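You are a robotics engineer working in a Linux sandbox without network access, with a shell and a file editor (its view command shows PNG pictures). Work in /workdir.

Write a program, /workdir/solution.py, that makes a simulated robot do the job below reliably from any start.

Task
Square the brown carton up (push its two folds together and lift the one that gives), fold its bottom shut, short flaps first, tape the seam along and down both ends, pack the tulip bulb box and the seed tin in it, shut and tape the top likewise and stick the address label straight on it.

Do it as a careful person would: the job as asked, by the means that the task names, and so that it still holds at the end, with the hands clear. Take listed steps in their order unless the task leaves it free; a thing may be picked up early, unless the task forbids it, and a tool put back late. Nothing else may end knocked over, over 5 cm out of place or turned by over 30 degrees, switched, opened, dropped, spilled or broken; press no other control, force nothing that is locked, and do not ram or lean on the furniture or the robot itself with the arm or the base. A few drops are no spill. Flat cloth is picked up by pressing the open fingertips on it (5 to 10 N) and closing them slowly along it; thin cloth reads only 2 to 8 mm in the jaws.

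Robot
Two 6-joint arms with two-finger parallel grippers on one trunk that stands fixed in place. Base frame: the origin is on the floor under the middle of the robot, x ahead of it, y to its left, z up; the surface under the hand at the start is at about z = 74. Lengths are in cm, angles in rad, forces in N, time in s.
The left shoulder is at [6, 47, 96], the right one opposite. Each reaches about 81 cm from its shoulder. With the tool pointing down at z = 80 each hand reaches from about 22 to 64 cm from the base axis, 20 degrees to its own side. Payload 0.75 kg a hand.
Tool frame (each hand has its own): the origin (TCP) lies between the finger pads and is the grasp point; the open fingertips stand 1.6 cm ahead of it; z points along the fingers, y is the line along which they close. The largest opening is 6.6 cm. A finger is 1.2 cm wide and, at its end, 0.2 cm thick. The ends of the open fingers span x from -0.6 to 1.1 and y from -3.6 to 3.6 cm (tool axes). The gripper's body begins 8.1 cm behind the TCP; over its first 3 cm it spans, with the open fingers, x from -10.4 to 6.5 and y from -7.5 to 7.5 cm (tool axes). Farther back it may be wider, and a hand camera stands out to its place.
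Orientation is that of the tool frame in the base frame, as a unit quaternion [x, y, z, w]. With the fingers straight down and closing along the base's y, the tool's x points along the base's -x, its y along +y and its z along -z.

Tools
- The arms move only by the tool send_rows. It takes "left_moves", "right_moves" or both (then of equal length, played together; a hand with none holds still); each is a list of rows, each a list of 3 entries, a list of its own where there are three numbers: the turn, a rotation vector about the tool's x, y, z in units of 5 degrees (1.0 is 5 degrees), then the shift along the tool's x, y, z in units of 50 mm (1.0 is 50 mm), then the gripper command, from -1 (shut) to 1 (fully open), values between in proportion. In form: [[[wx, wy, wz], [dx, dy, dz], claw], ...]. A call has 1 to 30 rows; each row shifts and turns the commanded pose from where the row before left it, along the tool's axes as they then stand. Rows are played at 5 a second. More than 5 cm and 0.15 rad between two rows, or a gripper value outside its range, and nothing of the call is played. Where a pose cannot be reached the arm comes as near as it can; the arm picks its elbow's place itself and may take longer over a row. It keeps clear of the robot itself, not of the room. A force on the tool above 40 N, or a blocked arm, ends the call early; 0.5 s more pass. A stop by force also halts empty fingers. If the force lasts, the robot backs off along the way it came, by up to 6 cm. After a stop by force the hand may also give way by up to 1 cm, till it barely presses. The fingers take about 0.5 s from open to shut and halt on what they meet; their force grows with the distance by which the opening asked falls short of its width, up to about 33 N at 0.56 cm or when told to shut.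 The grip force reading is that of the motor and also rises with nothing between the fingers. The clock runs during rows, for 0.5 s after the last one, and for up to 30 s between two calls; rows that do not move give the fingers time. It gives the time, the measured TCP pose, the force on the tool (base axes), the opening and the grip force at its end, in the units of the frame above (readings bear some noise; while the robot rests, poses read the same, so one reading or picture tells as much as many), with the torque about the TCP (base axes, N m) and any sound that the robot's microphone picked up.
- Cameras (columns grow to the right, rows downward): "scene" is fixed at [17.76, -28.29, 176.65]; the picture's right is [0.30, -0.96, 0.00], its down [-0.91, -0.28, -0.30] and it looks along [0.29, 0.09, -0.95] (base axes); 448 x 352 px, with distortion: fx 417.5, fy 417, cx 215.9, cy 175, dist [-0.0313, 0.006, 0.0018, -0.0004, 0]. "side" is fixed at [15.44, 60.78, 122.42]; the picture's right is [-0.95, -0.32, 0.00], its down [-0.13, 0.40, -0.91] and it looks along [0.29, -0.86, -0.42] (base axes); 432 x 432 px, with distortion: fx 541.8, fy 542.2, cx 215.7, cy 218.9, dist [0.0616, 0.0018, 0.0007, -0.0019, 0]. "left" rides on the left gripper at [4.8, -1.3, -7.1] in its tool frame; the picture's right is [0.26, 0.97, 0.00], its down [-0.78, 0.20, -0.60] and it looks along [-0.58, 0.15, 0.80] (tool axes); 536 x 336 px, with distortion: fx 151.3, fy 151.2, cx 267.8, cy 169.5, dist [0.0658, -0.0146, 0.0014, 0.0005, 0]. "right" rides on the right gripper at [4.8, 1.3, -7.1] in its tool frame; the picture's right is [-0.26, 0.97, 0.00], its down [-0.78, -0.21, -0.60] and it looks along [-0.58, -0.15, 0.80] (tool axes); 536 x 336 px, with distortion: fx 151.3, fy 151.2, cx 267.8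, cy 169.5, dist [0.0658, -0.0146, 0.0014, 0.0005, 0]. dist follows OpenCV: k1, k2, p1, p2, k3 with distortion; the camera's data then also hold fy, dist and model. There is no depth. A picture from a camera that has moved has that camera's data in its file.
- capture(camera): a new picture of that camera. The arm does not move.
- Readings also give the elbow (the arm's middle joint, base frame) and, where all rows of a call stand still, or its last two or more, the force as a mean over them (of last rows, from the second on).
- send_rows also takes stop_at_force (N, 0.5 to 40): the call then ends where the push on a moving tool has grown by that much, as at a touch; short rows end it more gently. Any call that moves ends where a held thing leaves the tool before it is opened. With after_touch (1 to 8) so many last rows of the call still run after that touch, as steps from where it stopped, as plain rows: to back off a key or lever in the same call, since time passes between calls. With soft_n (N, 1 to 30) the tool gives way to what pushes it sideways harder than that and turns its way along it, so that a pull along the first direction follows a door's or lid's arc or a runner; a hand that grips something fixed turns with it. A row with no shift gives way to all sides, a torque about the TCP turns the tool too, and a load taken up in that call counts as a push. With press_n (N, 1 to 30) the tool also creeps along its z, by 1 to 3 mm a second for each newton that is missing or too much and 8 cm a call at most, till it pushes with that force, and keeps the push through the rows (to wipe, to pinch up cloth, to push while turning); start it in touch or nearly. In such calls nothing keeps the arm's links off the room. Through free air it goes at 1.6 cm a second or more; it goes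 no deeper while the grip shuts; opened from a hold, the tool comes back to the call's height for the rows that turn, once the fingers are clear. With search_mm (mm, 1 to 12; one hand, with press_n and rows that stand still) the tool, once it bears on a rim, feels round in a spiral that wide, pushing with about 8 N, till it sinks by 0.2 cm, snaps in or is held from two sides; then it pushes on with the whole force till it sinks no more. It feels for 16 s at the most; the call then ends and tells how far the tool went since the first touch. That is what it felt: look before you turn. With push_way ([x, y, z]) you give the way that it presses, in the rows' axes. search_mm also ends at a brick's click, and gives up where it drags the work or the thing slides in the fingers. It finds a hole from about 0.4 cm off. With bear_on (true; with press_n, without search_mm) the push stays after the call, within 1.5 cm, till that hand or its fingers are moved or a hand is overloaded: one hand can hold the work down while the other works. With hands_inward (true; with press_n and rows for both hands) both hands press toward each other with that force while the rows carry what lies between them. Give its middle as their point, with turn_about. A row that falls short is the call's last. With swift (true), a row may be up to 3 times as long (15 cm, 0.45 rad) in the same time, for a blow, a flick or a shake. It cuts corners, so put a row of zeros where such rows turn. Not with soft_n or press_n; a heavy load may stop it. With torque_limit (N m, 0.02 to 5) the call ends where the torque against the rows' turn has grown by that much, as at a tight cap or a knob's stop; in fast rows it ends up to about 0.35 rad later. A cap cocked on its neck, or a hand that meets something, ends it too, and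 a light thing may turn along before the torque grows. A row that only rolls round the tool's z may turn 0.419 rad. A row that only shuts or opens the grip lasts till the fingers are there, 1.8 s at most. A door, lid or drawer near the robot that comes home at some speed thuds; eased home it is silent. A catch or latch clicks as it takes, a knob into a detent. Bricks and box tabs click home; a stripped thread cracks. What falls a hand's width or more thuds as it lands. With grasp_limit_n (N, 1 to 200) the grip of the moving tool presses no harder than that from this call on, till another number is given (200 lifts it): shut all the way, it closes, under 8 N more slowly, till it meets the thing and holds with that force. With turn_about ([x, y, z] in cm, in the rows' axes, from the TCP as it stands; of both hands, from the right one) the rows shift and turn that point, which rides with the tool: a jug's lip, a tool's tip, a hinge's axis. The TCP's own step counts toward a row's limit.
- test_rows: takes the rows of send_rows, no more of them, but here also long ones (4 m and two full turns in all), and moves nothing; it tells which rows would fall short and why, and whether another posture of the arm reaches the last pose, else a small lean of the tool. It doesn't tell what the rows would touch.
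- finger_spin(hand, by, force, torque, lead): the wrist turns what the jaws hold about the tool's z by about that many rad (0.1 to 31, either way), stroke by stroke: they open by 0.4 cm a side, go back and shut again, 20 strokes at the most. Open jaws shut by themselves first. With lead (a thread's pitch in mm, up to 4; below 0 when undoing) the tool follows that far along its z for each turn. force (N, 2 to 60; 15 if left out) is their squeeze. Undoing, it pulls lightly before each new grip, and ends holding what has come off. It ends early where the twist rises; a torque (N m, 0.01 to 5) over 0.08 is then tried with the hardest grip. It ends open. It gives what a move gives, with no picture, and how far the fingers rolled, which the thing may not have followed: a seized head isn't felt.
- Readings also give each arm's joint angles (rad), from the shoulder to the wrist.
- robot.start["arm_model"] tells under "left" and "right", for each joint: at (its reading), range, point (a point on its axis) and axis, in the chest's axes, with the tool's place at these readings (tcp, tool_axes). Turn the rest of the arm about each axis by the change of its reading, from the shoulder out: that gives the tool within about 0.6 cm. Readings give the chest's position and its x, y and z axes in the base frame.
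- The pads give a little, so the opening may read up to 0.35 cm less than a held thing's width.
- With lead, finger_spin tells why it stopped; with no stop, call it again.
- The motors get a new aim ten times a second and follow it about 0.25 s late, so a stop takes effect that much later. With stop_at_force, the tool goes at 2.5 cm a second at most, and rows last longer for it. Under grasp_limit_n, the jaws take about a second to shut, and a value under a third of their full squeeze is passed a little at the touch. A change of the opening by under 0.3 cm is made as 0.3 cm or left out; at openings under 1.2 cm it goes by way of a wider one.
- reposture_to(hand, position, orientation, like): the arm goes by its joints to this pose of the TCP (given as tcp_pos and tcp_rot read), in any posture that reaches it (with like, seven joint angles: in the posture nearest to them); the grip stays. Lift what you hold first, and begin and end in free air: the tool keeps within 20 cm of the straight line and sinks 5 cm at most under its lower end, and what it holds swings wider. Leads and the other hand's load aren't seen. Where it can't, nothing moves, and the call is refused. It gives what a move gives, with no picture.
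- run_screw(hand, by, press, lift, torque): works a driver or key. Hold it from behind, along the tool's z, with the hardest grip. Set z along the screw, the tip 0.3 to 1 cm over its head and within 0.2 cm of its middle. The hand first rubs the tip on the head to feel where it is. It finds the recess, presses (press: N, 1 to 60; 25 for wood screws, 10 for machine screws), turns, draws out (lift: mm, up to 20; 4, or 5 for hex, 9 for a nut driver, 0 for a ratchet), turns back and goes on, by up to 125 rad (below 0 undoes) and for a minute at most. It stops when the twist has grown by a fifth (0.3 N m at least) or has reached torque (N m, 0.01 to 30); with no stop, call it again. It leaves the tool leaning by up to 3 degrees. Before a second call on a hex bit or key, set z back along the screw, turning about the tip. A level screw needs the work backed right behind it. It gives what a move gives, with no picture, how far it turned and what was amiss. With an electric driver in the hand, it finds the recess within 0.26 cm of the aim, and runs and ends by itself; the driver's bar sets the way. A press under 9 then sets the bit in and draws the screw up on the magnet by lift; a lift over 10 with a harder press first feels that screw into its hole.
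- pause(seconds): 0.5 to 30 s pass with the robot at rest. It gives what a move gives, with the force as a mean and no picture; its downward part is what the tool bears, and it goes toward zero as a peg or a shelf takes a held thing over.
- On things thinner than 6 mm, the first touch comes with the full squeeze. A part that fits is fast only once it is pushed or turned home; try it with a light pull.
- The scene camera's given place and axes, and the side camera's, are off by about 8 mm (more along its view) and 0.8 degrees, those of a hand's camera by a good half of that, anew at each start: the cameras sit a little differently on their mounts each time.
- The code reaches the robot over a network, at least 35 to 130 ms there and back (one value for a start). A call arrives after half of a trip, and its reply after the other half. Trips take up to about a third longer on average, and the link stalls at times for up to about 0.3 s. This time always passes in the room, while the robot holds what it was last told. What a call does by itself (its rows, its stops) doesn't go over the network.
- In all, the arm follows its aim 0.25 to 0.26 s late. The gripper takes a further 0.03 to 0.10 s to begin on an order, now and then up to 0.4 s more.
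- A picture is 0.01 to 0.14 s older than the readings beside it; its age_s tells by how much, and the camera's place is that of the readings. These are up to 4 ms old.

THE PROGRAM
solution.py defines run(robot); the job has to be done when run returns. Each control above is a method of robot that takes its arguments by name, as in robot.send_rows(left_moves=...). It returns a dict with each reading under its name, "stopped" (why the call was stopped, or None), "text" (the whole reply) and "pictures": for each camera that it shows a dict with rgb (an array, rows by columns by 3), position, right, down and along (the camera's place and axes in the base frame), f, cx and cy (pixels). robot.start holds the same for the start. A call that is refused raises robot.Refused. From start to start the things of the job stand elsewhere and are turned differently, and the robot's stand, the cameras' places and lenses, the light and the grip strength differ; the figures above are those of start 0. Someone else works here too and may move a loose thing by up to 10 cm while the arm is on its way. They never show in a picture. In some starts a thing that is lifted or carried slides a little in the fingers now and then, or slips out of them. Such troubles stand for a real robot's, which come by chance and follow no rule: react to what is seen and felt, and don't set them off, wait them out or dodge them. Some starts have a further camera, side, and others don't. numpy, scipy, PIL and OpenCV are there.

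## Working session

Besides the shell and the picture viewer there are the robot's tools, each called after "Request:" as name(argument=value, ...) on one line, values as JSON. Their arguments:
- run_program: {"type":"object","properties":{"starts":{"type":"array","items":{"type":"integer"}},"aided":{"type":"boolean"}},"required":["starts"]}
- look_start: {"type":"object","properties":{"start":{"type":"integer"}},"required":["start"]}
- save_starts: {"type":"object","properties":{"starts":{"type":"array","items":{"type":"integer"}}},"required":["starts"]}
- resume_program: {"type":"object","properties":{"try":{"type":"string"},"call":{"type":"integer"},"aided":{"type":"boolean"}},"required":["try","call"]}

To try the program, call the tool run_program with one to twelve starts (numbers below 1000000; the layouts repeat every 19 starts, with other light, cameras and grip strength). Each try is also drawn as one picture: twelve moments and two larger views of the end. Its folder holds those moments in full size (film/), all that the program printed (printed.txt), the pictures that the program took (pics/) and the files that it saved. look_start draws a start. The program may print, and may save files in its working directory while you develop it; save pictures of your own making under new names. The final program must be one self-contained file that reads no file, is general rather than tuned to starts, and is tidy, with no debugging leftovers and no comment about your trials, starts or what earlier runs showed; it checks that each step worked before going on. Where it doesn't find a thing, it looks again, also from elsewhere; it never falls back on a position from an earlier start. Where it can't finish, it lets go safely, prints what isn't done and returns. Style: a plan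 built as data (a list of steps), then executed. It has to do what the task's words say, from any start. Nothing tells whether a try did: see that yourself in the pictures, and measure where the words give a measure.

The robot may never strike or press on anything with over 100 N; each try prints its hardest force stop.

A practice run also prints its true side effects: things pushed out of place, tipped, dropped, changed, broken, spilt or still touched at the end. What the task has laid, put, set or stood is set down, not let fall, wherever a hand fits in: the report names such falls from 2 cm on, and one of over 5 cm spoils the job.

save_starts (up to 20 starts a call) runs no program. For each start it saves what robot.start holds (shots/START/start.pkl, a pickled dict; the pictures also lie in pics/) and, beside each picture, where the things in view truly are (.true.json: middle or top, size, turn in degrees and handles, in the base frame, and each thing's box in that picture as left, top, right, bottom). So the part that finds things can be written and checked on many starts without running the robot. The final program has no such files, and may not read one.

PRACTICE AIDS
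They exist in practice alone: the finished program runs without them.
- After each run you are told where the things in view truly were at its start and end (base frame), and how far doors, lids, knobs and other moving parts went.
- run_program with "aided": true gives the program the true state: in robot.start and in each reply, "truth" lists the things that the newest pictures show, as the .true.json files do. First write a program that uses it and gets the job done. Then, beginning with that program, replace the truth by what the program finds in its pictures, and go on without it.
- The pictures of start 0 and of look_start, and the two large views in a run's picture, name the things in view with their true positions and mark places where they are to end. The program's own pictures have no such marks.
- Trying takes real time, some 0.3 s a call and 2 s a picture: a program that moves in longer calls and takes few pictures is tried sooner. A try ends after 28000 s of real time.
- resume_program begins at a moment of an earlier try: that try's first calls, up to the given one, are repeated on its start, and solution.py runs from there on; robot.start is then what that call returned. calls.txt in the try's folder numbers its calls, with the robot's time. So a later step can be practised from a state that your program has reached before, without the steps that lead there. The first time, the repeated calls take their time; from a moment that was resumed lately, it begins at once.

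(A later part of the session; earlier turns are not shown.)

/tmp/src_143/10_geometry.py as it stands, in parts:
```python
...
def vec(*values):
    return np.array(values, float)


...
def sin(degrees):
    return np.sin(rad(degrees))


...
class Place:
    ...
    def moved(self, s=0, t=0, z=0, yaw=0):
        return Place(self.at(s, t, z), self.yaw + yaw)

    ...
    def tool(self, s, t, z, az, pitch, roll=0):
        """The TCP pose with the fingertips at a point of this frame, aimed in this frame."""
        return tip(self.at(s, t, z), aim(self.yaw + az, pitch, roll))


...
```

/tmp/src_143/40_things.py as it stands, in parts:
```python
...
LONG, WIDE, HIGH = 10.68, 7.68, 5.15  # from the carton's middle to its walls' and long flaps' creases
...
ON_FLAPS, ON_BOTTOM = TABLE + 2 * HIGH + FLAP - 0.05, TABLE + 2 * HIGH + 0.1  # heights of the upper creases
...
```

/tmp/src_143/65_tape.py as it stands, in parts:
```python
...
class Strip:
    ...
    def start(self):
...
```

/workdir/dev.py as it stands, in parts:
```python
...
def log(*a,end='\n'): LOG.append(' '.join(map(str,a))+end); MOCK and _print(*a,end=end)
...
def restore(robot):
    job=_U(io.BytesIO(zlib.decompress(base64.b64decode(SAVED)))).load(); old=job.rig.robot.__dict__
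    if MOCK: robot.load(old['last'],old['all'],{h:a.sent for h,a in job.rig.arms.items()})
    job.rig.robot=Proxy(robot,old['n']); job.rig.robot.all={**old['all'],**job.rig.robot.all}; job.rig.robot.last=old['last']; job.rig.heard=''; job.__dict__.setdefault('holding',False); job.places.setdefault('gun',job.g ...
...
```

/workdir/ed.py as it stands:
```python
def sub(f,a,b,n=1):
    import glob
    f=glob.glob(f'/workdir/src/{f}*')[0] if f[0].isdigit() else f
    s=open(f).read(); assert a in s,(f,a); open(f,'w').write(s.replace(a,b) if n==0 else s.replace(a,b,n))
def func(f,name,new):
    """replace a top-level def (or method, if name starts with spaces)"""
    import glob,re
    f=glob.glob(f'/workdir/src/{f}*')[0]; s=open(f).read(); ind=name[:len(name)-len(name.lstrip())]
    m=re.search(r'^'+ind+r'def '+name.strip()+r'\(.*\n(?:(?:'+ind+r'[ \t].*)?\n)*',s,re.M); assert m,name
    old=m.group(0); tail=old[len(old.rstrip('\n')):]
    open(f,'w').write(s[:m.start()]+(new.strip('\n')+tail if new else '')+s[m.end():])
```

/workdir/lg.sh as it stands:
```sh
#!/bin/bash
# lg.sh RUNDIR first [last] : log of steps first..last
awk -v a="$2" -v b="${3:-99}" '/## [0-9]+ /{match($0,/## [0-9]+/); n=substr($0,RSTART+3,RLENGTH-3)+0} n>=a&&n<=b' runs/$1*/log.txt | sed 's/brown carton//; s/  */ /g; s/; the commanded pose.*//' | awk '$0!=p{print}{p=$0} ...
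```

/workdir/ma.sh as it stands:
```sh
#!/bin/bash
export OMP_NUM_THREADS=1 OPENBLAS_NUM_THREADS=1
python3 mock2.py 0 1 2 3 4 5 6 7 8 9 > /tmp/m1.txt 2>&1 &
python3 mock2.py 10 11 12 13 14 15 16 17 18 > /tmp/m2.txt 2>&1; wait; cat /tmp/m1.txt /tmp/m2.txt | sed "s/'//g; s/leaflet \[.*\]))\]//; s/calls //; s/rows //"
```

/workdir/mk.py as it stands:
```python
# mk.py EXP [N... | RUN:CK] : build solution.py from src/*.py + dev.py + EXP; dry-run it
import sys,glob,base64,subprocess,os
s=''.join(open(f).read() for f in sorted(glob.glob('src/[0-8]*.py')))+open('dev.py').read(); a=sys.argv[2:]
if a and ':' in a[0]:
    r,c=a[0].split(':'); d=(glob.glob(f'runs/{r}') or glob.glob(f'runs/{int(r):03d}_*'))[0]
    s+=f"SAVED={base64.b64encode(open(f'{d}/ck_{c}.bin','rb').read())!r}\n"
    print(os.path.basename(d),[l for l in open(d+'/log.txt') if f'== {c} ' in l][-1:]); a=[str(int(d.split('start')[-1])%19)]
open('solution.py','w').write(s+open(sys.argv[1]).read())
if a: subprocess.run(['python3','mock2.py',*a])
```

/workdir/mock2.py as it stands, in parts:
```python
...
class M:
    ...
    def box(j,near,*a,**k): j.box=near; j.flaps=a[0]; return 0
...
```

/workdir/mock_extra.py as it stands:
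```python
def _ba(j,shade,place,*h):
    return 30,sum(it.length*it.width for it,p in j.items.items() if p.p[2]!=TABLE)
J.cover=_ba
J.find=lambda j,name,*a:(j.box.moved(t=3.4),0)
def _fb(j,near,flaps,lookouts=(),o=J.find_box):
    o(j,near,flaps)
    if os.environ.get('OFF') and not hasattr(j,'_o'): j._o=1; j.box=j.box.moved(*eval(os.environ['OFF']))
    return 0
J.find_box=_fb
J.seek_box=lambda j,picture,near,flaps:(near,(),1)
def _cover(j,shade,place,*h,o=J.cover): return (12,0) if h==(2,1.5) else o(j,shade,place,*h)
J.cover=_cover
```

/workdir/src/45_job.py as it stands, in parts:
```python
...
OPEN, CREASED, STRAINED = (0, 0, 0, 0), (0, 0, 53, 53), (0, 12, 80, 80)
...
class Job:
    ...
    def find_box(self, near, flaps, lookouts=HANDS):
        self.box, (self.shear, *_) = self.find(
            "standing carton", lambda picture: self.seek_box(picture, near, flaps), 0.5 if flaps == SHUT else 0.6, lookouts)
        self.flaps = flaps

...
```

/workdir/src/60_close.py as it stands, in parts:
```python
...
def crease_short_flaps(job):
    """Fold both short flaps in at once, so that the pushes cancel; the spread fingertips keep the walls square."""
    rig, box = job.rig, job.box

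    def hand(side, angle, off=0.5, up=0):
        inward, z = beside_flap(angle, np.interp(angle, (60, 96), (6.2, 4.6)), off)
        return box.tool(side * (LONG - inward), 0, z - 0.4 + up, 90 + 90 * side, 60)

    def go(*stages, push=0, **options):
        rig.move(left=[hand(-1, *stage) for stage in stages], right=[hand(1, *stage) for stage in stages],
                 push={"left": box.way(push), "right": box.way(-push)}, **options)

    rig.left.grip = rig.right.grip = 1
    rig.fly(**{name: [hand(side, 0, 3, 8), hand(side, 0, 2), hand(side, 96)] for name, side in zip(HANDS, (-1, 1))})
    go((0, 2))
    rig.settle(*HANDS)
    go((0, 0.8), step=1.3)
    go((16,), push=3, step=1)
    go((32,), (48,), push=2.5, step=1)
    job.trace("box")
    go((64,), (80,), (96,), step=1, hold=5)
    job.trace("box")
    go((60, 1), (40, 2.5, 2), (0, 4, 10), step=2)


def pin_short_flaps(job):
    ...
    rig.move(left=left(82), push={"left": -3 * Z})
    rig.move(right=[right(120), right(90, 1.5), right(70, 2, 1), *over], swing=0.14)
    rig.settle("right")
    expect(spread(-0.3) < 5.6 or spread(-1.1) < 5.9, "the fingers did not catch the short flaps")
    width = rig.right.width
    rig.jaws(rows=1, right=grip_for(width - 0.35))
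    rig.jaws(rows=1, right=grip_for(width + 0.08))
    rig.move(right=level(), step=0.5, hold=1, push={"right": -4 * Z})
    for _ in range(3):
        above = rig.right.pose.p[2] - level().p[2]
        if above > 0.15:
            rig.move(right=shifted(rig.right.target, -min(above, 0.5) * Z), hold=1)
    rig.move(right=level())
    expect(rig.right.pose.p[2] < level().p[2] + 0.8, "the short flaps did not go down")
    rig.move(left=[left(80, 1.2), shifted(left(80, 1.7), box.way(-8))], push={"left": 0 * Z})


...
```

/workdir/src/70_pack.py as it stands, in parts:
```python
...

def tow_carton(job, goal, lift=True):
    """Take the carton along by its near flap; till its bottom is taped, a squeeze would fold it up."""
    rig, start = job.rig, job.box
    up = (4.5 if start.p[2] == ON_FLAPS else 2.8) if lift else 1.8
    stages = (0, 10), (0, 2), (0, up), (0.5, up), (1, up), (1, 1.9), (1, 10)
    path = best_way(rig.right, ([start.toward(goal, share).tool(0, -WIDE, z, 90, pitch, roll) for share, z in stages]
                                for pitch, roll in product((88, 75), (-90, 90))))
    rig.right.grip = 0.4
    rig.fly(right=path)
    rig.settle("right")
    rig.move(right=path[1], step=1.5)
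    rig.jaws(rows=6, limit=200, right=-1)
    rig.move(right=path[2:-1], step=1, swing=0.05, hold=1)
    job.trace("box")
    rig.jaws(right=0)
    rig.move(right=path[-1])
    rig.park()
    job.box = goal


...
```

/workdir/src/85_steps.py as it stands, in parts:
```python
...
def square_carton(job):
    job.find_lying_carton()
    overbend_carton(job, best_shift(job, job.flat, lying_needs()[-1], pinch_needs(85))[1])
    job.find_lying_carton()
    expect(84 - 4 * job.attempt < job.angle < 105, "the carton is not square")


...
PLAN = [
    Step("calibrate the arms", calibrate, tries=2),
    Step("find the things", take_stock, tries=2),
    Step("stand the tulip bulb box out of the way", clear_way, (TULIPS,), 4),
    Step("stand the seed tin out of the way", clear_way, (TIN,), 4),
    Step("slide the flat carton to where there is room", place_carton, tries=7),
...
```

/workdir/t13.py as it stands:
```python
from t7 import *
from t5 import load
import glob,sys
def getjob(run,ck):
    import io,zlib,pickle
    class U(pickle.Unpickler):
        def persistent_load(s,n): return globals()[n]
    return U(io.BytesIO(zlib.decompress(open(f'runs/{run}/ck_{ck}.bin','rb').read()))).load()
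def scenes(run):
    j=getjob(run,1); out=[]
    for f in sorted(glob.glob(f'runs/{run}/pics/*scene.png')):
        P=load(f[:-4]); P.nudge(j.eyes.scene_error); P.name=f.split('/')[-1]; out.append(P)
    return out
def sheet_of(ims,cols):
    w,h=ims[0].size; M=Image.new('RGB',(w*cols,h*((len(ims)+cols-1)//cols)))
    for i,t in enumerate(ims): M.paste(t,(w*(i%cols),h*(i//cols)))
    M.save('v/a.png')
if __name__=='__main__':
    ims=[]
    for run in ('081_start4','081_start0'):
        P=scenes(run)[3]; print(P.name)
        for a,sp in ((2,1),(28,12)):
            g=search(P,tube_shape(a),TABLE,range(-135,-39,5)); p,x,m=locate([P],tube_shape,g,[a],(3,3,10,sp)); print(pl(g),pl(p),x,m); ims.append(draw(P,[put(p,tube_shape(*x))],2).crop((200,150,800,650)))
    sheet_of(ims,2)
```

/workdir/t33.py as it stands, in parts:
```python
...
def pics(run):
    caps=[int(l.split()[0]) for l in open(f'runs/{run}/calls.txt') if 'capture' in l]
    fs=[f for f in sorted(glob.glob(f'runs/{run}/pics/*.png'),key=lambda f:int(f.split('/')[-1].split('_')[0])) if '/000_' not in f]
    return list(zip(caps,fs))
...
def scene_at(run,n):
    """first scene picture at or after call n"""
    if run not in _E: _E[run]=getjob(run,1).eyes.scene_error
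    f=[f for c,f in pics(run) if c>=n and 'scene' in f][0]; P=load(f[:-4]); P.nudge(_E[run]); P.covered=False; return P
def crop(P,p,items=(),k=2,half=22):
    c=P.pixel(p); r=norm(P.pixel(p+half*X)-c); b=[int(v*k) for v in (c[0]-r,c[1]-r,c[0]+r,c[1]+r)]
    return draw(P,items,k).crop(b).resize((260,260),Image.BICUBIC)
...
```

```bash
cd /workdir && W=150 ./lg.sh 145_start292 8 10 | grep -v "^ az [0-9][0-9] \| tip " | sed 's/ez=.*//'; for s in 313 304 306; do W=150 ./lg.sh 145_start$s 8 8 | grep -v "^ l tip " | sed 's/ez=.*//' | head -12; done
```

```text
## 8 fold the bottom's short flaps
 see standing carton (36.5,-10.7,-60) [14.7 0.6 -2.4 -1.9 1. -0.1 -0. ] m=0.85 #220 | wall [-2.2 -7.1 -5.2] 0.5
 frontB=-3 leftW=82 c=[ 37.3 -13.1 86.8] yaw=-60 
 see standing carton (37.3,-13.6,-59) [ 8.7 0.7 -1.9 -1.8 1. 0. 0. ] m=0.80 #235 | wall [-1.6 -7.5 -5.2] 0.9
 leftW=88 c=[ 37.4 -14.3 86.7] yaw=-58 
 see standing carton (37.7,-14.9,-58) [ 2.9 0.4 -2.3 -2.5 3. 0. 0. ] m=0.70 #250 | frontB=-4 wall [-1. -7.6 -5.2] 0.3
 frontB=-4 leftB=44 leftW=86 rightB=41 c=[ 37.2 -14.8 86.6] yaw=-54 
 frontB=-4 leftB=94 leftW=88 rightB=95 c=[ 37.2 -14.6 86.6] yaw=-55 
 see standing carton (37.7,-15.1,-53) [ 5. -0.2 -2.7 53. 53. 0. 0. ] m=0.62 #266 | frontB=-4 wall [-1.1 -7.7 -5.2] 1.6
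== 9 call 266 t 427
## 9 fold the bottom's far long flap
 see standing carton (37.7,-15.1,-55) [ 3.1 -0.5 -2.6 53. 53. 0. 0. ] m=0.63 #266 | frontB=-4 wall [-0.8 -7.8 -5.2] -0.2
 az -0.3 5.2 4.93 0.01
 frontB=-4 leftB=96 leftW=88 rightB=91 c=[ 37.4 -15.2 86.6] yaw=-54 
 backB=90 frontB=-4 leftB=90 leftW=88 rightB=90 c=[ 37.2 -15.3 86.6] yaw=-52 
== 10 call 309 t 494
## 10 fold the bottom's near long flap
 az [ 0.23 -0.01 0. ] 3.08 0.9
 SKIP near flap
 backB=90 frontB=-4 leftB=90 leftW=88 rightB=90 c=[ 37.2 -15.3 86.6] yaw=-52 
 floor 0.0 12.0
Trouble with 'fold the bottom's near long flap': the gap between the short flaps still shows
## 9 fold the bottom's far long flap
 see standing carton (37.1,-15.9,-52) [ 3.5 10.7 56.4 85. 85. 0. 0. ] m=0.64 #332 | frontB=-4 wall [-0.8 -7.1 -5.2] 1.2
 backB=50 frontB=-4 leftB=85 leftW=87 rightB=89 c=[ 38.3 -10.7 86.6] yaw=-59 
 see standing carton (38.9,-10.9,-59) [ 3.6 -3.6 56.7 85. 85. 0. 0. ] m=0.81 #352 | wall [-0.8 -8.1 -5.2] 0.2
 backB=90 frontB=-4 leftB=90 leftW=87 rightB=90 c=[ 38.3 -10.7 86.6] yaw=-59 
## 10 fold the bottom's near long flap
 az [0.02 0.16 0. ] -0.34 0.91
Trouble with 'fold the bottom's near long flap': forced
## 9 fold the bottom's far long flap
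 see standing carton (39.8,-11.7,-58) [ 2.6 7.4 57.8 85. 85. 0. 0. ] m=0.95 #379 | wall [-0.7 -8.1 -5.2] 0.1
 backB=53 frontB=50 leftB=89 leftW=88 rightB=89 c=[37.2 -7.2 86.6] yaw=-59 
 see standing carton (37.8,-7.5,-59) [ 2.7 0.3 57.8 85. 85. -0. -0. ] m=0.94 #399 | wall [-0.8 -8.1 -5.2] -0.2
 backB=90 frontB=50 leftB=90 leftW=88 rightB=90 c=[37.3 -7.3 86.6] yaw=-59 
## 10 fold the bottom's near long flap
 az [-0. 0.02 0. ] -0.05 0.93
 backB=90 frontB=90 frontT=9 leftB=90 leftW=88 rightB=90 c=[36.3 -7.8 86.6] yaw=-59 
 floor 12.0 0.0
 see standing carton (37.3,-7.8,-60) [ 1.8 90. 90. 90. 90. -0.1 -0. ] m=0.94 #439 | backB=90 frontB=90 frontT=5 leftB=90 leftW=88 rightB=90 c=[36.8 -7
== 11 call 439 t 703
## 8 fold the bottom's short flaps
 see standing carton (37.2,-9.7,-63) [12.8 -0.2 0.1 3.1 -2.5 0. -0.2] m=0.85 #198 | wall [-1.4 -8.2 -5.2] 0.1
 r tip [ 31.9 -16.2 93.6] err [ 0.03 -0.23 -0.1 ] [-0.4 0.1 0.1] F [ 3. 4. -2.] w 0.23
 leftW=78 c=[ 38.6 -13.3 86.7] yaw=-63 
 see standing carton (38.9,-12.9,-63) [12.1 -0.3 0.1 1.6 -1.1 -0. -0.1] m=0.84 #213 | wall [-1.4 -8.1 -5.2] -0.4
 r tip [ 33.5 -19.2 93.7] err [-0. 0.32 -0.2 ] [0. 0.1 0.1] F [ 4. 5. -1.] w 0.23
 leftW=78 c=[ 40.2 -15.9 86.7] yaw=-63 
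 see standing carton (40.6,-15.6,-64) [11.7 -0.3 0.1 1.2 -0.9 -0. -0.2] m=0.88 #228 | wall [-1.5 -8. -5.2] 0.4
 r tip [ 35.1 -21.8 93.6] err [-0.08 0.43 -0.09] [ 0.1 0.2 -0.1] F [4. 4. 0.] w 0.23
 leftW=78 c=[ 41.7 -18.2 86.6] yaw=-64 
 see standing carton (42.1,-18.0,-64) [ 9.8 -0.3 0.1 1. -0.3 0. -0.2] m=0.92 #241 | wall [-1.4 -8. -5.2] -0.4
 r tip [ 44.9 -23.8 95.9] err [ 0.21 -0.06 0.75] [ 0.7 -0.6 -0. ] F [ 6. -0. 6.] w 6.6
## 8 fold the bottom's short flaps
 see standing carton (38.1,-10.3,-62) [16.4 1.5 1.4 1.1 0.6 0.1 -0. ] m=0.83 #213 | wall [-1.6 -7.7 -5.2] -0.4
 r tip [ 33.3 -17.7 93.6] err [-0.2 -0.1 -0.15] [-0.1 0.1 -0.2] F [ 3. 3. -0.] w 0.25
 leftW=73 c=[ 39.6 -15.2 86.7] yaw=-63 
 see standing carton (39.5,-14.8,-64) [15.8 1.3 0.7 0.1 2.6 -0. -0. ] m=0.85 #228 | wall [-1.8 -7.6 -5.2] -1.0
 r tip [ 34.5 -21.9 93.7] err [-0.18 -0.11 -0.03] [ 0.1 0.5 -0.3] F [ 4. 4. -1.] w 0.25
 leftW=73 c=[ 40.7 -19.3 86.7] yaw=-65 
 see standing carton (40.8,-19.0,-66) [15.4 1.1 0.9 0.4 2.8 -0. -0. ] m=0.83 #241 | wall [-1.7 -7.6 -5.2] -0.8
 r tip [ 35.4 -25.9 93.6] err [-0.15 0.03 -0.08] [-0. 0.1 0. ] F [ 3. 3. -1.] w 0.25
 leftW=73 c=[ 41.7 -23.4 86.8] yaw=-67 
 see standing carton (41.8,-23.1,-67) [15.5 1.2 0.8 0.2 3.1 -0. -0. ] m=0.81 #256 | c=[ 41.6 -23.5 86.6] yaw=-67 
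Trouble with 'fold the bottom's short flaps': the left hand cannot work at [ 36. -10. 107.]
## 8 fold the bottom's short flaps
 see standing carton (33.9,-11.6,-70) [11.9 -0. 1.9 1.8 -0.6 -0. 0.2] m=0.87 #218 | wall [-1.4 -7.9 -5.2] -1.1
 r tip [ 27.8 -17.2 93.6] err [-0.03 0.03 -0.05] [ 0.2 -0.4 0.9] F [ 3. 4. -0.] w 0.25
 frontB=-3 leftW=81 c=[ 34.4 -14.2 86.8] yaw=-68 
 see standing carton (34.8,-14.1,-69) [10.2 -0. 1.4 2.1 1. -0. 0.1] m=0.79 #232 | wall [-1.2 -8. -5.2] -0.7
 r tip [ 28.6 -19.5 93.6] err [-0.07 0.16 0.27] [ 0.2 -0.7 0.6] F [ 3. 5. -2.] w 0.25
 frontB=-5 leftW=81 c=[ 35.2 -16.3 86.9] yaw=-67 
 see standing carton (35.3,-16.2,-68) [ 9.1 -0. 1.4 1. 0.1 0.1 0.1] m=0.91 #247 | frontB=-5 c=[ 34.9 -16.4 86.6] yaw=-67 
 r tip [ 29.1 -21.3 93.6] err [-0.19 0.09 0.18] [0.2 0.1 0.3] F [ 3. 5. -0.] w 0.25
 frontB=-4 leftW=85 c=[ 35.4 -18. 86.8] yaw=-67 
 see standing carton (35.6,-17.9,-67) [ 6.8 -0.1 1. 1.2 -0. 0.2 0.1] m=0.95 #260 | frontB=-5 c=[ 35.2 -18.1 86.6] yaw=-67 
 r tip [ 38. -23.9 95.9] err [-0.34 0.53 0.99] [ 0.7 -0.8 0.7] F [0. 1. 3.] w 6.55
```

```bash
cd /workdir && for s in 292 313 304 306; do W=150 ./lg.sh 145_start$s 6 6 | grep -v " tip " | sed 's/ez=.*//' | tail -3 | head -2; done; W=150 ./lg.sh 145_start306 8 8 | sed 's/ez=.*//' | sed -n '14,26p';  W=150 ./lg.sh 145_start313 8 8 | sed 's/ez=.*//' | sed -n '14,24p'; python3 - <<'E'
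from t33 import *
ims=[]
for run,n,p in (('145_start306',260,vec(35,-18,92)),('145_start313',241,vec(42,-18,92))):
    fs=[(c,f) for c,f in pics(run) if c>=n and 'scene' in f][:4]
    for c,f in fs: ims.append(crop(scene_at(run,c),p,half=19))
sheet_of(ims,4)
E
```

```text
 leftW=127 c=[ 31.5 -15.2 80.3] yaw=-87 
 see lying carton (31.7,-8.2,-87) [76.1] m=0.87 #200 | c=[ 31.8 -20.6 81.7] yaw=-87 
 leftW=128 c=[ 37. -12.4 80.2] yaw=-84 
 see lying carton (36.8,-5.9,-84) [78.2] m=0.87 #175 | 
 leftW=127 c=[ 38.3 -15.8 80.4] yaw=-92 
 see lying carton (38.7,-9.0,-92) [76.3] m=0.83 #190 | c=[ 37.9 -22.1 81.6] yaw=-92 
 leftW=127 c=[ 31. -18.1 80.4] yaw=-91 
 see lying carton (31.4,-11.0,-91) [76.8] m=0.86 #197 | c=[ 31. -23.5 81.7] yaw=-91 
 see standing carton (35.6,-17.9,-67) [ 6.8 -0.1 1. 1.2 -0. 0.2 0.1] m=0.95 #260 | frontB=-5 c=[ 35.2 -18.1 86.6] yaw=-67 
 l tip [ 33.1 -12. 95.9] err [-0.12 -0.12 0.11] [-0.2 0.4 -0.1] F [-4. 9. -2.] w 6.61
 r tip [ 38. -23.9 95.9] err [-0.34 0.53 0.99] [ 0.7 -0.8 0.7] F [0. 1. 3.] w 6.55
 frontB=-8 leftB=4 leftW=52 c=[ 39.4 -17.8 86.6] yaw=-18 
 l tip [ 33.2 -12.4 91.4] err [ 0.24 -0.06 -0.2 ] [ 0. -0.1 0.1] F [ 5. -10. 3.] w 6.61
 r tip [ 37.9 -23.5 91.4] err [0.15 0.41 0.6 ] [ 0.8 -0.8 0.8] F [-1. 1. 12.] w 6.55
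 frontB=-6 leftB=3 leftW=58 c=[ 40.2 -19. 86.6] yaw=-20 
 see standing carton (43.1,-18.5,-20) [21.8 0. -0.1 53. 53. 0. 0.1] m=0.46 #276 | frontB=-7 wall [-7.2 -7.5 -5.2] 1.8
 see standing carton (34.6,-19.1,-65) [-1.5 -0.1 0. 53. 53. 0. 0. ] m=0.23 #282 | frontB=-7 wall [ 3.1 -2.4 -5.2] -43.5
 see standing carton (35.9,-18.4,-68) [ 1.2 0. 0. 53. 53. -0. 0. ] m=0.20 #286 | frontB=-7 wall [ 3.4 -3.7 -5.2] -45.9
Trouble with 'fold the bottom's short flaps': the standing carton is not to be seen
## 8 fold the bottom's short flaps
 see standing carton (40.2,-17.6,-22) [32.5 -0. 0.1 1. 1.1 -0.1 0.2] m=0.65 #290 | frontB=-7 wall [-4.1 -7.4 -5.2] 0.4
 see standing carton (42.1,-18.0,-64) [ 9.8 -0.3 0.1 1. -0.3 0. -0.2] m=0.92 #241 | wall [-1.4 -8. -5.2] -0.4
 l tip [ 39.4 -12.2 95.9] err [-0.3 -0.13 0.06] [-0.3 -0.5 -0.6] F [-6. 11. -2.] w 6.6
 r tip [ 44.9 -23.8 95.9] err [ 0.21 -0.06 0.75] [ 0.7 -0.6 -0. ] F [ 6. -0. 6.] w 6.6
 leftB=4 leftW=37 rightB=4 c=[ 44.8 -17. 86.6] yaw=-13 
 l tip [ 39.5 -12.5 91.4] err [-0.22 -0.09 -0.48] [-0. -0.2 -0.1] F [ 6. -10. 0.] w 6.6
 r tip [ 44.8 -23.4 91.4] err [ 0.17 -0. 0.34] [ 0.8 -0.3 0.3] F [ 2. -0. 9.] w 6.59
 leftW=39 c=[ 42.4 -17.8 86.6] yaw=-170 
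 see standing carton (44.2,-25.5,-15) [22.5 0.3 0. 53. 53. -0. -0. ] m=0.56 #257 | leftW=63 c=[ 43.9 -25. 86.6] yaw=-7 
 see standing carton (42.1,-20.1,-62) [ 4.4 0. -0.2 53. 53. 0. 0. ] m=0.13 #263 | leftW=63 c=[ 43.9 -25. 86.6] yaw=-7 
 see standing carton (54.1,-24.6,6) [13.1 0. 0. 53. 53. 0. 0. ] m=0.37 #267 | leftW=63 c=[ 43.9 -25. 86.6] yaw=-7 
Trouble with 'fold the bottom's short flaps': the standing carton is not to be seen
```

View /workdir/v/a.png

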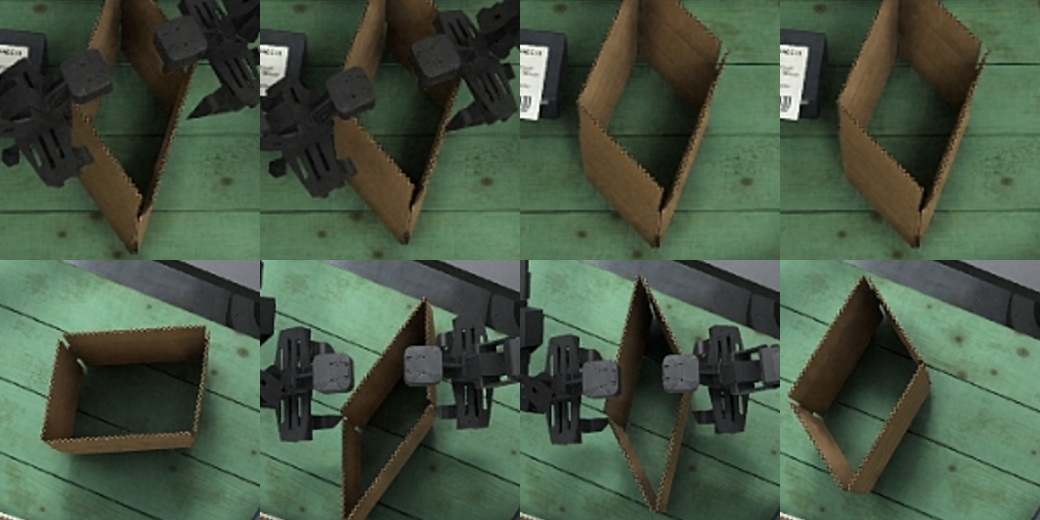

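```bash
cd /workdir && cat > p_.py <<'E'
from ed import *
sub('85','''    for _ in range(3):
        if abs(job.shear) > 4.5:  # drawn along the table, the near wall leaves the far one behind
            tow_carton(job, job.box.moved(2 * WIDE * sin(job.shear)), lift=False)
            job.find_box(job.box, OPEN)
''','')
sub('70','def tow_carton(job, goal, lift=True):','def tow_carton(job, goal):')
sub('70','''    up = (4.5 if start.p[2] == ON_FLAPS else 2.8) if lift else 1.8''','''    up = 4.5 if start.p[2] == ON_FLAPS else 2.8  # hanging free, it springs square''')
sub('60','''        return box.tool(side * (LONG - inward), 0, z - 0.4 + up, 90 + 90 * side, 60)
''','''        aside = LONG * sin(job.shear) * np.interp(angle, *DRIFT)
        return box.tool(side * (LONG - inward), side * aside, z - 0.4 + up, 90 + 90 * side, 60)
''')
E
python3 p_.py; cat > e5.py <<'E'
TRACE={'box'}
DRIFT=(0,32,64),(0.5,-0.7,0)
def run(robot):
    job=restore(robot); job.rig.moves+=5
    PLAN[8]=PLAN[8]._replace(tries=1)
    go(robot,8,9,job)
E
python3 mk.py e5.py 145_start313:8; grep "^== 8" runs/145_start*/log.txt
```

```text
9 calls 10 rows 134 0s {}
145_start313 ['== 8 call 198 t 325\n']
runs/145_start292/log.txt:== 8 call 220 t 358
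runs/145_start304/log.txt:== 8 call 213 t 340
runs/145_start306/log.txt:== 8 call 218 t 356
runs/145_start313/log.txt:== 8 call 198 t 325
```

Request:
resume_program(try="145_start313", call=198, aided=true)

```text
start 313: the program ran to its end; ended at 366 s after 31 calls; force stops 0; side effects: none; picture: runs/146_start313/film.png
truly, at the start (base frame, cm): brown carton middle [37.6, -13.2, 74.2], turned -85.0 degrees; tulip bulb box middle [34.9, 6.6, 77.5], turned 53.0 degrees; brown carton inside top [33.2, -13.6, 81.8], turned -85.0 degrees; seed tin middle [35.6, 21.8, 77.7], turned -147.0 degrees; address label middle [51.4, 12.9, 81.5], turned -100.0 degrees; label feeder middle [53.9, 12.5, 77.7], turned -100.0 degrees; brown carton left bottom flap middle [28.9, -11.0, 74.8], turned to 0.0 degrees (shut 90.0, open 0.0); brown carton left wall middle [37.3, -10.2, 74.8], turned to 2.0 degrees (shut 90.0, open 0.0); brown carton front bottom flap middle [28.8, -14.0, 74.2], turned to 0.0 degrees (shut 90.0, open 0.0); brown carton left top flap middle [45.8, -9.5, 74.8], turned to 0.0 degrees (shut 90.0, open 0.0); brown carton back bottom flap middle [30.1, -29.0, 75.1], turned to 0.0 degrees (shut 90.0, open 0.0); brown carton back wall middle [39.0, -28.2, 75.1], turned to 178.0 degrees (shut 90.0, open 0.0); brown carton front top flap middle [46.5, -12.4, 74.2], turned to 0.0 degrees (shut 90.0, open 0.0); brown carton right bottom flap middle [30.8, -31.9, 74.4], turned to -0.0 degrees (shut 90.0, open 0.0); brown carton right wall middle [39.2, -31.2, 74.4], turned to 2.0 degrees (shut 90.0, open 0.0); brown carton back top flap middle [47.8, -27.4, 75.1], turned to 0.0 degrees (shut 90.0, open 0.0)
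truly, at the end (base frame, cm): brown carton middle [34.3, -18.3, 86.6], turned -12.0 degrees; tulip bulb box middle [47.8, 27.7, 77.5], turned 23.0 degrees; brown carton inside top [35.8, -10.7, 91.1], turned -12.0 degrees; seed tin middle [33.9, 29.8, 77.7], turned -146.0 degrees; address label middle [51.4, 12.9, 81.5], turned -100.0 degrees; red tape gun middle [47.1, -55.8, 76.9], turned 6.0 degrees
truly, parts that move: brown carton left bottom flap turns from 90 (shut) to 0 (open) degrees: 0 at the start, 0 to 4.4 on the way, 1.1 at the end; brown carton left wall turns from 90 (shut) to 0 (open) degrees: 2 at the start, 2 to 128.3 on the way, 62.1 at the end; brown carton front bottom flap turns from 90 (shut) to 0 (open) degrees: 0 at the start, -1.4 to 0 on the way, -1.1 at the end; brown carton left top flap turns from 90 (shut) to 0 (open) degrees: 0 at the start, 0 to 0 on the way, -0 at the end; brown carton back bottom flap turns from 90 (shut) to 0 (open) degrees: 0 at the start, -7.3 to 1.4 on the way, -1 at the end; brown carton back wall turns from 90 (shut) to 0 (open) degrees: 178 at the start, 51.7 to 178 on the way, 117.9 at the end; brown carton front top flap turns from 90 (shut) to 0 (open) degrees: 0 at the start, 0 to 1.3 on the way, 1.1 at the end; brown carton right bottom flap turns from 90 (shut) to 0 (open) degrees: -0 at the start, -0 to 4.4 on the way, 1.1 at the end
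Trouble with 'fold the bottom's short flaps': the carton gave way
GAVE UP at 8
```

```bash
cd /workdir && W=150 ./lg.sh 146 8 8 | sed 's/ez=.*//'
```

```text
## 8 fold the bottom's short flaps
 see standing carton (37.3,-9.7,-63) [13.2 -0.2 0.1 3.1 -2.6 -0. -0.2] m=0.88 #199 | wall [-1.4 -8.1 -5.2] 0.3
 l tip [35.1 -3.6 95.9] err [ 0.18 -0.25 0.12] [-0.3 0.2 0.1] F [-3. 6. -1.] w 6.6
 r tip [ 39.5 -15.8 95.9] err [-0.29 0.29 0.17] [0.1 0.2 0. ] F [-4. -3. -1.] w 6.58
 leftB=3 leftW=36 rightB=3 c=[37.4 -9.6 86.6] yaw=-178 
 l tip [34.5 -4.3 91.4] err [ 0.1 -0.35 0.52] [-1.3 0. 0.8] F [ 1. -2. 9.] w 6.6
 r tip [ 40.1 -15.1 91.4] err [-0.03 0.13 0.36] [ 0.7 -0.5 0.2] F [-0. -1. 8.] w 6.53
 leftW=40 c=[37. -9.8 86.6] yaw=-165 
 see standing carton (39.1,-12.2,-17) [24.2 0.2 -0. 53. 53. -0. -0. ] m=0.47 #215 | wall [-2.8 -7.3 -5.2] -5.3
 see standing carton (55.1,-18.6,-33) [-2.1 0. 0. 53. 53. -0. -0. ] m=0.78 #221 | wall [-17.5 -11.2 -5.2] -21.4
Trouble with 'fold the bottom's short flaps': the carton gave way
GAVE UP at 8
```

```bash
cd /workdir && cat > p_.py <<'E'
from ed import *
sub('60','''        aside = LONG * sin(job.shear) * np.interp(angle, *DRIFT)
        return box.tool(side * (LONG - inward), side * aside, z - 0.4 + up, 90 + 90 * side, 60)
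''','''        return box.tool(side * (LONG - inward - 0.6 * abs(skew)), side * skew * (WIDE - 2.9 + 0.4 * off), z - 0.4 + up,
                        90 + 90 * side + 10 * skew, 60)
''')
sub('60','''    rig, box = job.rig, job.box

    def hand(side, angle, off=0.5, up=0):''','''    rig, box = job.rig, job.box
    skew = np.sign(job.shear) * (abs(job.shear) > 4.5)  # then the jaws straddle the sharp corners, or the walls slide aside

    def hand(side, angle, off=0.5, up=0):''')
E
python3 p_.py; python3 mk.py e5.py 145_start313:8
```

```text
9 calls 10 rows 138 0s {}
145_start313 ['== 8 call 198 t 325\n']
```

Request:
resume_program(try="145_start313", call=198, aided=true)

```text
start 313: the program ran to its end; ended at 350 s after 17 calls; force stops 0; side effects: none; picture: runs/147_start313/film.png
truly, at the start (base frame, cm): brown carton middle [37.6, -13.2, 74.2], turned -85.0 degrees; tulip bulb box middle [34.9, 6.6, 77.5], turned 53.0 degrees; brown carton inside top [33.2, -13.6, 81.8], turned -85.0 degrees; seed tin middle [35.6, 21.8, 77.7], turned -147.0 degrees; address label middle [51.4, 12.9, 81.5], turned -100.0 degrees; label feeder middle [53.9, 12.5, 77.7], turned -100.0 degrees; brown carton left bottom flap middle [28.9, -11.0, 74.8], turned to 0.0 degrees (shut 90.0, open 0.0); brown carton left wall middle [37.3, -10.2, 74.8], turned to 2.0 degrees (shut 90.0, open 0.0); brown carton front bottom flap middle [28.8, -14.0, 74.2], turned to 0.0 degrees (shut 90.0, open 0.0); brown carton left top flap middle [45.8, -9.5, 74.8], turned to 0.0 degrees (shut 90.0, open 0.0); brown carton back bottom flap middle [30.1, -29.0, 75.1], turned to 0.0 degrees (shut 90.0, open 0.0); brown carton back wall middle [39.0, -28.2,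 75.1], turned to 178.0 degrees (shut 90.0, open 0.0); brown carton front top flap middle [46.5, -12.4, 74.2], turned to 0.0 degrees (shut 90.0, open 0.0); brown carton right bottom flap middle [30.8, -31.9, 74.4], turned to -0.0 degrees (shut 90.0, open 0.0); brown carton right wall middle [39.2, -31.2, 74.4], turned to 2.0 degrees (shut 90.0, open 0.0); brown carton back top flap middle [47.8, -27.4, 75.1], turned to 0.0 degrees (shut 90.0, open 0.0)
truly, at the end (base frame, cm): brown carton middle [30.6, -13.8, 86.6], turned -56.0 degrees; tulip bulb box middle [47.8, 27.7, 77.5], turned 23.0 degrees; brown carton inside top [37.0, -9.6, 91.1], turned -56.0 degrees; seed tin middle [33.9, 29.8, 77.7], turned -146.0 degrees; address label middle [51.4, 12.9, 81.5], turned -100.0 degrees; red tape gun middle [47.1, -55.8, 76.9], turned 6.0 degrees
truly, parts that move: brown carton left bottom flap turns from 90 (shut) to 0 (open) degrees: 0 at the start, 0 to 83.5 on the way, 43 at the end; brown carton left wall turns from 90 (shut) to 0 (open) degrees: 2 at the start, 2 to 87.4 on the way, 86.8 at the end; brown carton front bottom flap turns from 90 (shut) to 0 (open) degrees: 0 at the start, -0.5 to 0.9 on the way, -0.4 at the end; brown carton left top flap turns from 90 (shut) to 0 (open) degrees: 0 at the start, 0 to 0 on the way, 0 at the end; brown carton back bottom flap turns from 90 (shut) to 0 (open) degrees: 0 at the start, -0.8 to 1.4 on the way, -0.8 at the end; brown carton back wall turns from 90 (shut) to 0 (open) degrees: 178 at the start, 92.6 to 178 on the way, 93.2 at the end; brown carton front top flap turns from 90 (shut) to 0 (open) degrees: 0 at the start, 0 to 1.3 on the way, 0.7 at the end; brown carton right bottom flap turns from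 90 (shut) to 0 (open) degrees: -0 at the start, -0 to 85.7 on the way, 43.9 at the end
```

```bash
cd /workdir && W=150 ./lg.sh 147 8 8 | sed 's/ez=.*//'
```

```text
## 8 fold the bottom's short flaps
 see standing carton (37.3,-9.7,-63) [13.4 -0.2 0.1 3.1 -2.6 0. -0.2] m=0.87 #199 | wall [-1.4 -8.1 -5.2] 0.5
 l tip [30.2 -6.8 95.9] err [-0.3 -0.13 0.18] [-0.3 0.3 0.3] F [-4. 8. -0.] w 6.6
 r tip [ 44.4 -12.6 95.9] err [ 0.59 -0.73 0.3 ] [ 0.3 -1.1 -0.4] F [ 8. -2. 1.] w 6.57
 leftB=42 leftW=87 rightB=39 c=[37.1 -9.9 86.6] yaw=-56 
 l tip [30.4 -7.2 91.4] err [ 0.06 -0.46 1.04] [-1. -1.1 -0.7] F [ 1. -4. 6.] w 6.6
 r tip [ 44.2 -12.2 91.4] err [-0.18 0.62 0.88] [ 0.7 -0. -0.6] F [1. 3. 9.] w 6.58
 leftB=84 leftW=87 rightB=86 c=[37.2 -9.8 86.6] yaw=-56 
 see standing carton (37.7,-9.7,-56) [ 4.2 -0.8 0.1 53. 53. 0. -0. ] m=0.77 #215 | wall [-0.6 -8.2 -5.2] 0.4
== 9 call 215 t 350
```

```bash
cd /workdir; cat > e4.py <<'E'
TRACE={'box'}
def run(robot):
    G=globals(); af=astride_fold; cr=crease_short_flaps
    x=round([t for t in robot.start['truth'] if t['name']=='tulip bulb box'][0]['centre'][0])
    lim={40:124,35:128}.get(x,140); log('lim',x,lim)
    def sq(job):
        G['astride_fold']=lambda f,a,*k:af(f,min(a,lim),*k)
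        job.attempt=0
        try: square_carton(job)
        except Trouble as t:
            if 'not square' not in str(t): raise
        finally: G['astride_fold']=af
    PLAN[6]=PLAN[6]._replace(action=sq)
    def cr2(job): job.shear=max(job.shear,5); cr(job)
    G['crease_short_flaps']=cr2
    go(robot,0,11)
E
python3 mk.py e4.py; ./ma.sh | cut -c1-260
```

```text
0 157 1304 12s {7.stand_carton r stand: 0.5} Trouble with fold the bottoms short flaps: the right hand cannot reach [ 52. -22. 109.] Trouble with fold the bottoms short flaps: the right hand cannot reach [ 52. -22. 109.] Trouble with fold the bottoms short fla
1 164 1270 12s {7.stand_carton r stand: 0.6}
2 165 1246 13s {}
3 165 1293 13s {7.stand_carton r stand: 0.5}
4 150 1199 12s {7.stand_carton r stand: 0.5}
5 164 1259 12s {7.stand_carton r stand: 0.5}
6 165 1261 12s {7.stand_carton r stand: 0.3}
7 165 1303 12s {}
8 165 1275 12s {7.stand_carton r stand: 0.5}
9 151 1203 11s {7.stand_carton r stand: 0.7}
10 165 1316 13s {}
11 165 1279 13s {2.carry l feeder: 0.1, 7.stand_carton r mount: 0.5}
12 164 1260 13s {}
13 170 1271 13s {7.stand_carton r room2: 0.0, 7.stand_carton r mount: -1.7}
14 164 1285 12s {7.stand_carton r mount: 0.4}
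15 163 1340 12s {}
16 129 1209 11s {} Trouble with fold the bottoms short flaps: the right hand cannot reach [ 52. -22. 109.] Trouble with fold the bottoms short flaps: the right hand cannot reach [ 52. -22. 109.] Trouble with fold the bottoms short flaps: the right hand cannot 
17 163 1334 13s {6.overbend_carton l feeder: 0.5}
18 150 1237 11s {7.stand_carton r stand: 0.5}
```

```bash
cd /workdir && cat > p_.py <<'E'
from ed import *
sub('60','''        return box.tool(side * (LONG - inward - 0.6 * abs(skew)), side * skew * (WIDE - 2.9 + 0.4 * off), z - 0.4 + up,
                        90 + 90 * side + 10 * skew, 60)
''','''        s, t = LONG - inward - 0.6 * abs(skew), skew * (WIDE - 3 + 0.45 * off - 0.35 * up)
        return box.tool(side * s, side * t, z - 0.4 + up, 90 + 90 * side + 10 * skew, 60)
''')
E
python3 p_.py; python3 mk.py e4.py 0 16 7 10 13; OFF="(0,2,0,-5)" python3 mock2.py 0 16 7 10 13
```

```text
0 calls 164 rows 1256 11s {'7.stand_carton r stand': 0.5}
16 calls 136 rows 1161 11s {}
7 calls 165 rows 1307 11s {}
10 calls 165 rows 1320 12s {}
13 calls 170 rows 1275 11s {'7.stand_carton r room2': 0.0, '7.stand_carton r mount': -1.7}
0 calls 164 rows 1254 11s {'7.stand_carton r stand': 0.5}
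16 calls 136 rows 1159 11s {}
7 calls 165 rows 1303 12s {}
10 calls 165 rows 1317 12s {}
13 calls 221 rows 1888 14s {'7.stand_carton r room2': 0.0, '7.stand_carton r mount': -1.7} Trouble with 'fold the bottom's far long flap': the left hand cannot reach [45. -8. 99.] Trouble with 'fold the bottom's far long flap': the left hand cannot reach [45. -8. 99.] Trouble with 'fold the bottom's far long flap': the left hand cannot reach [45. -8. 99.] Trouble with 'fold the bottom's far long flap': the left hand cannot reach [45. -8. 99.] GAVE UP at 9
```

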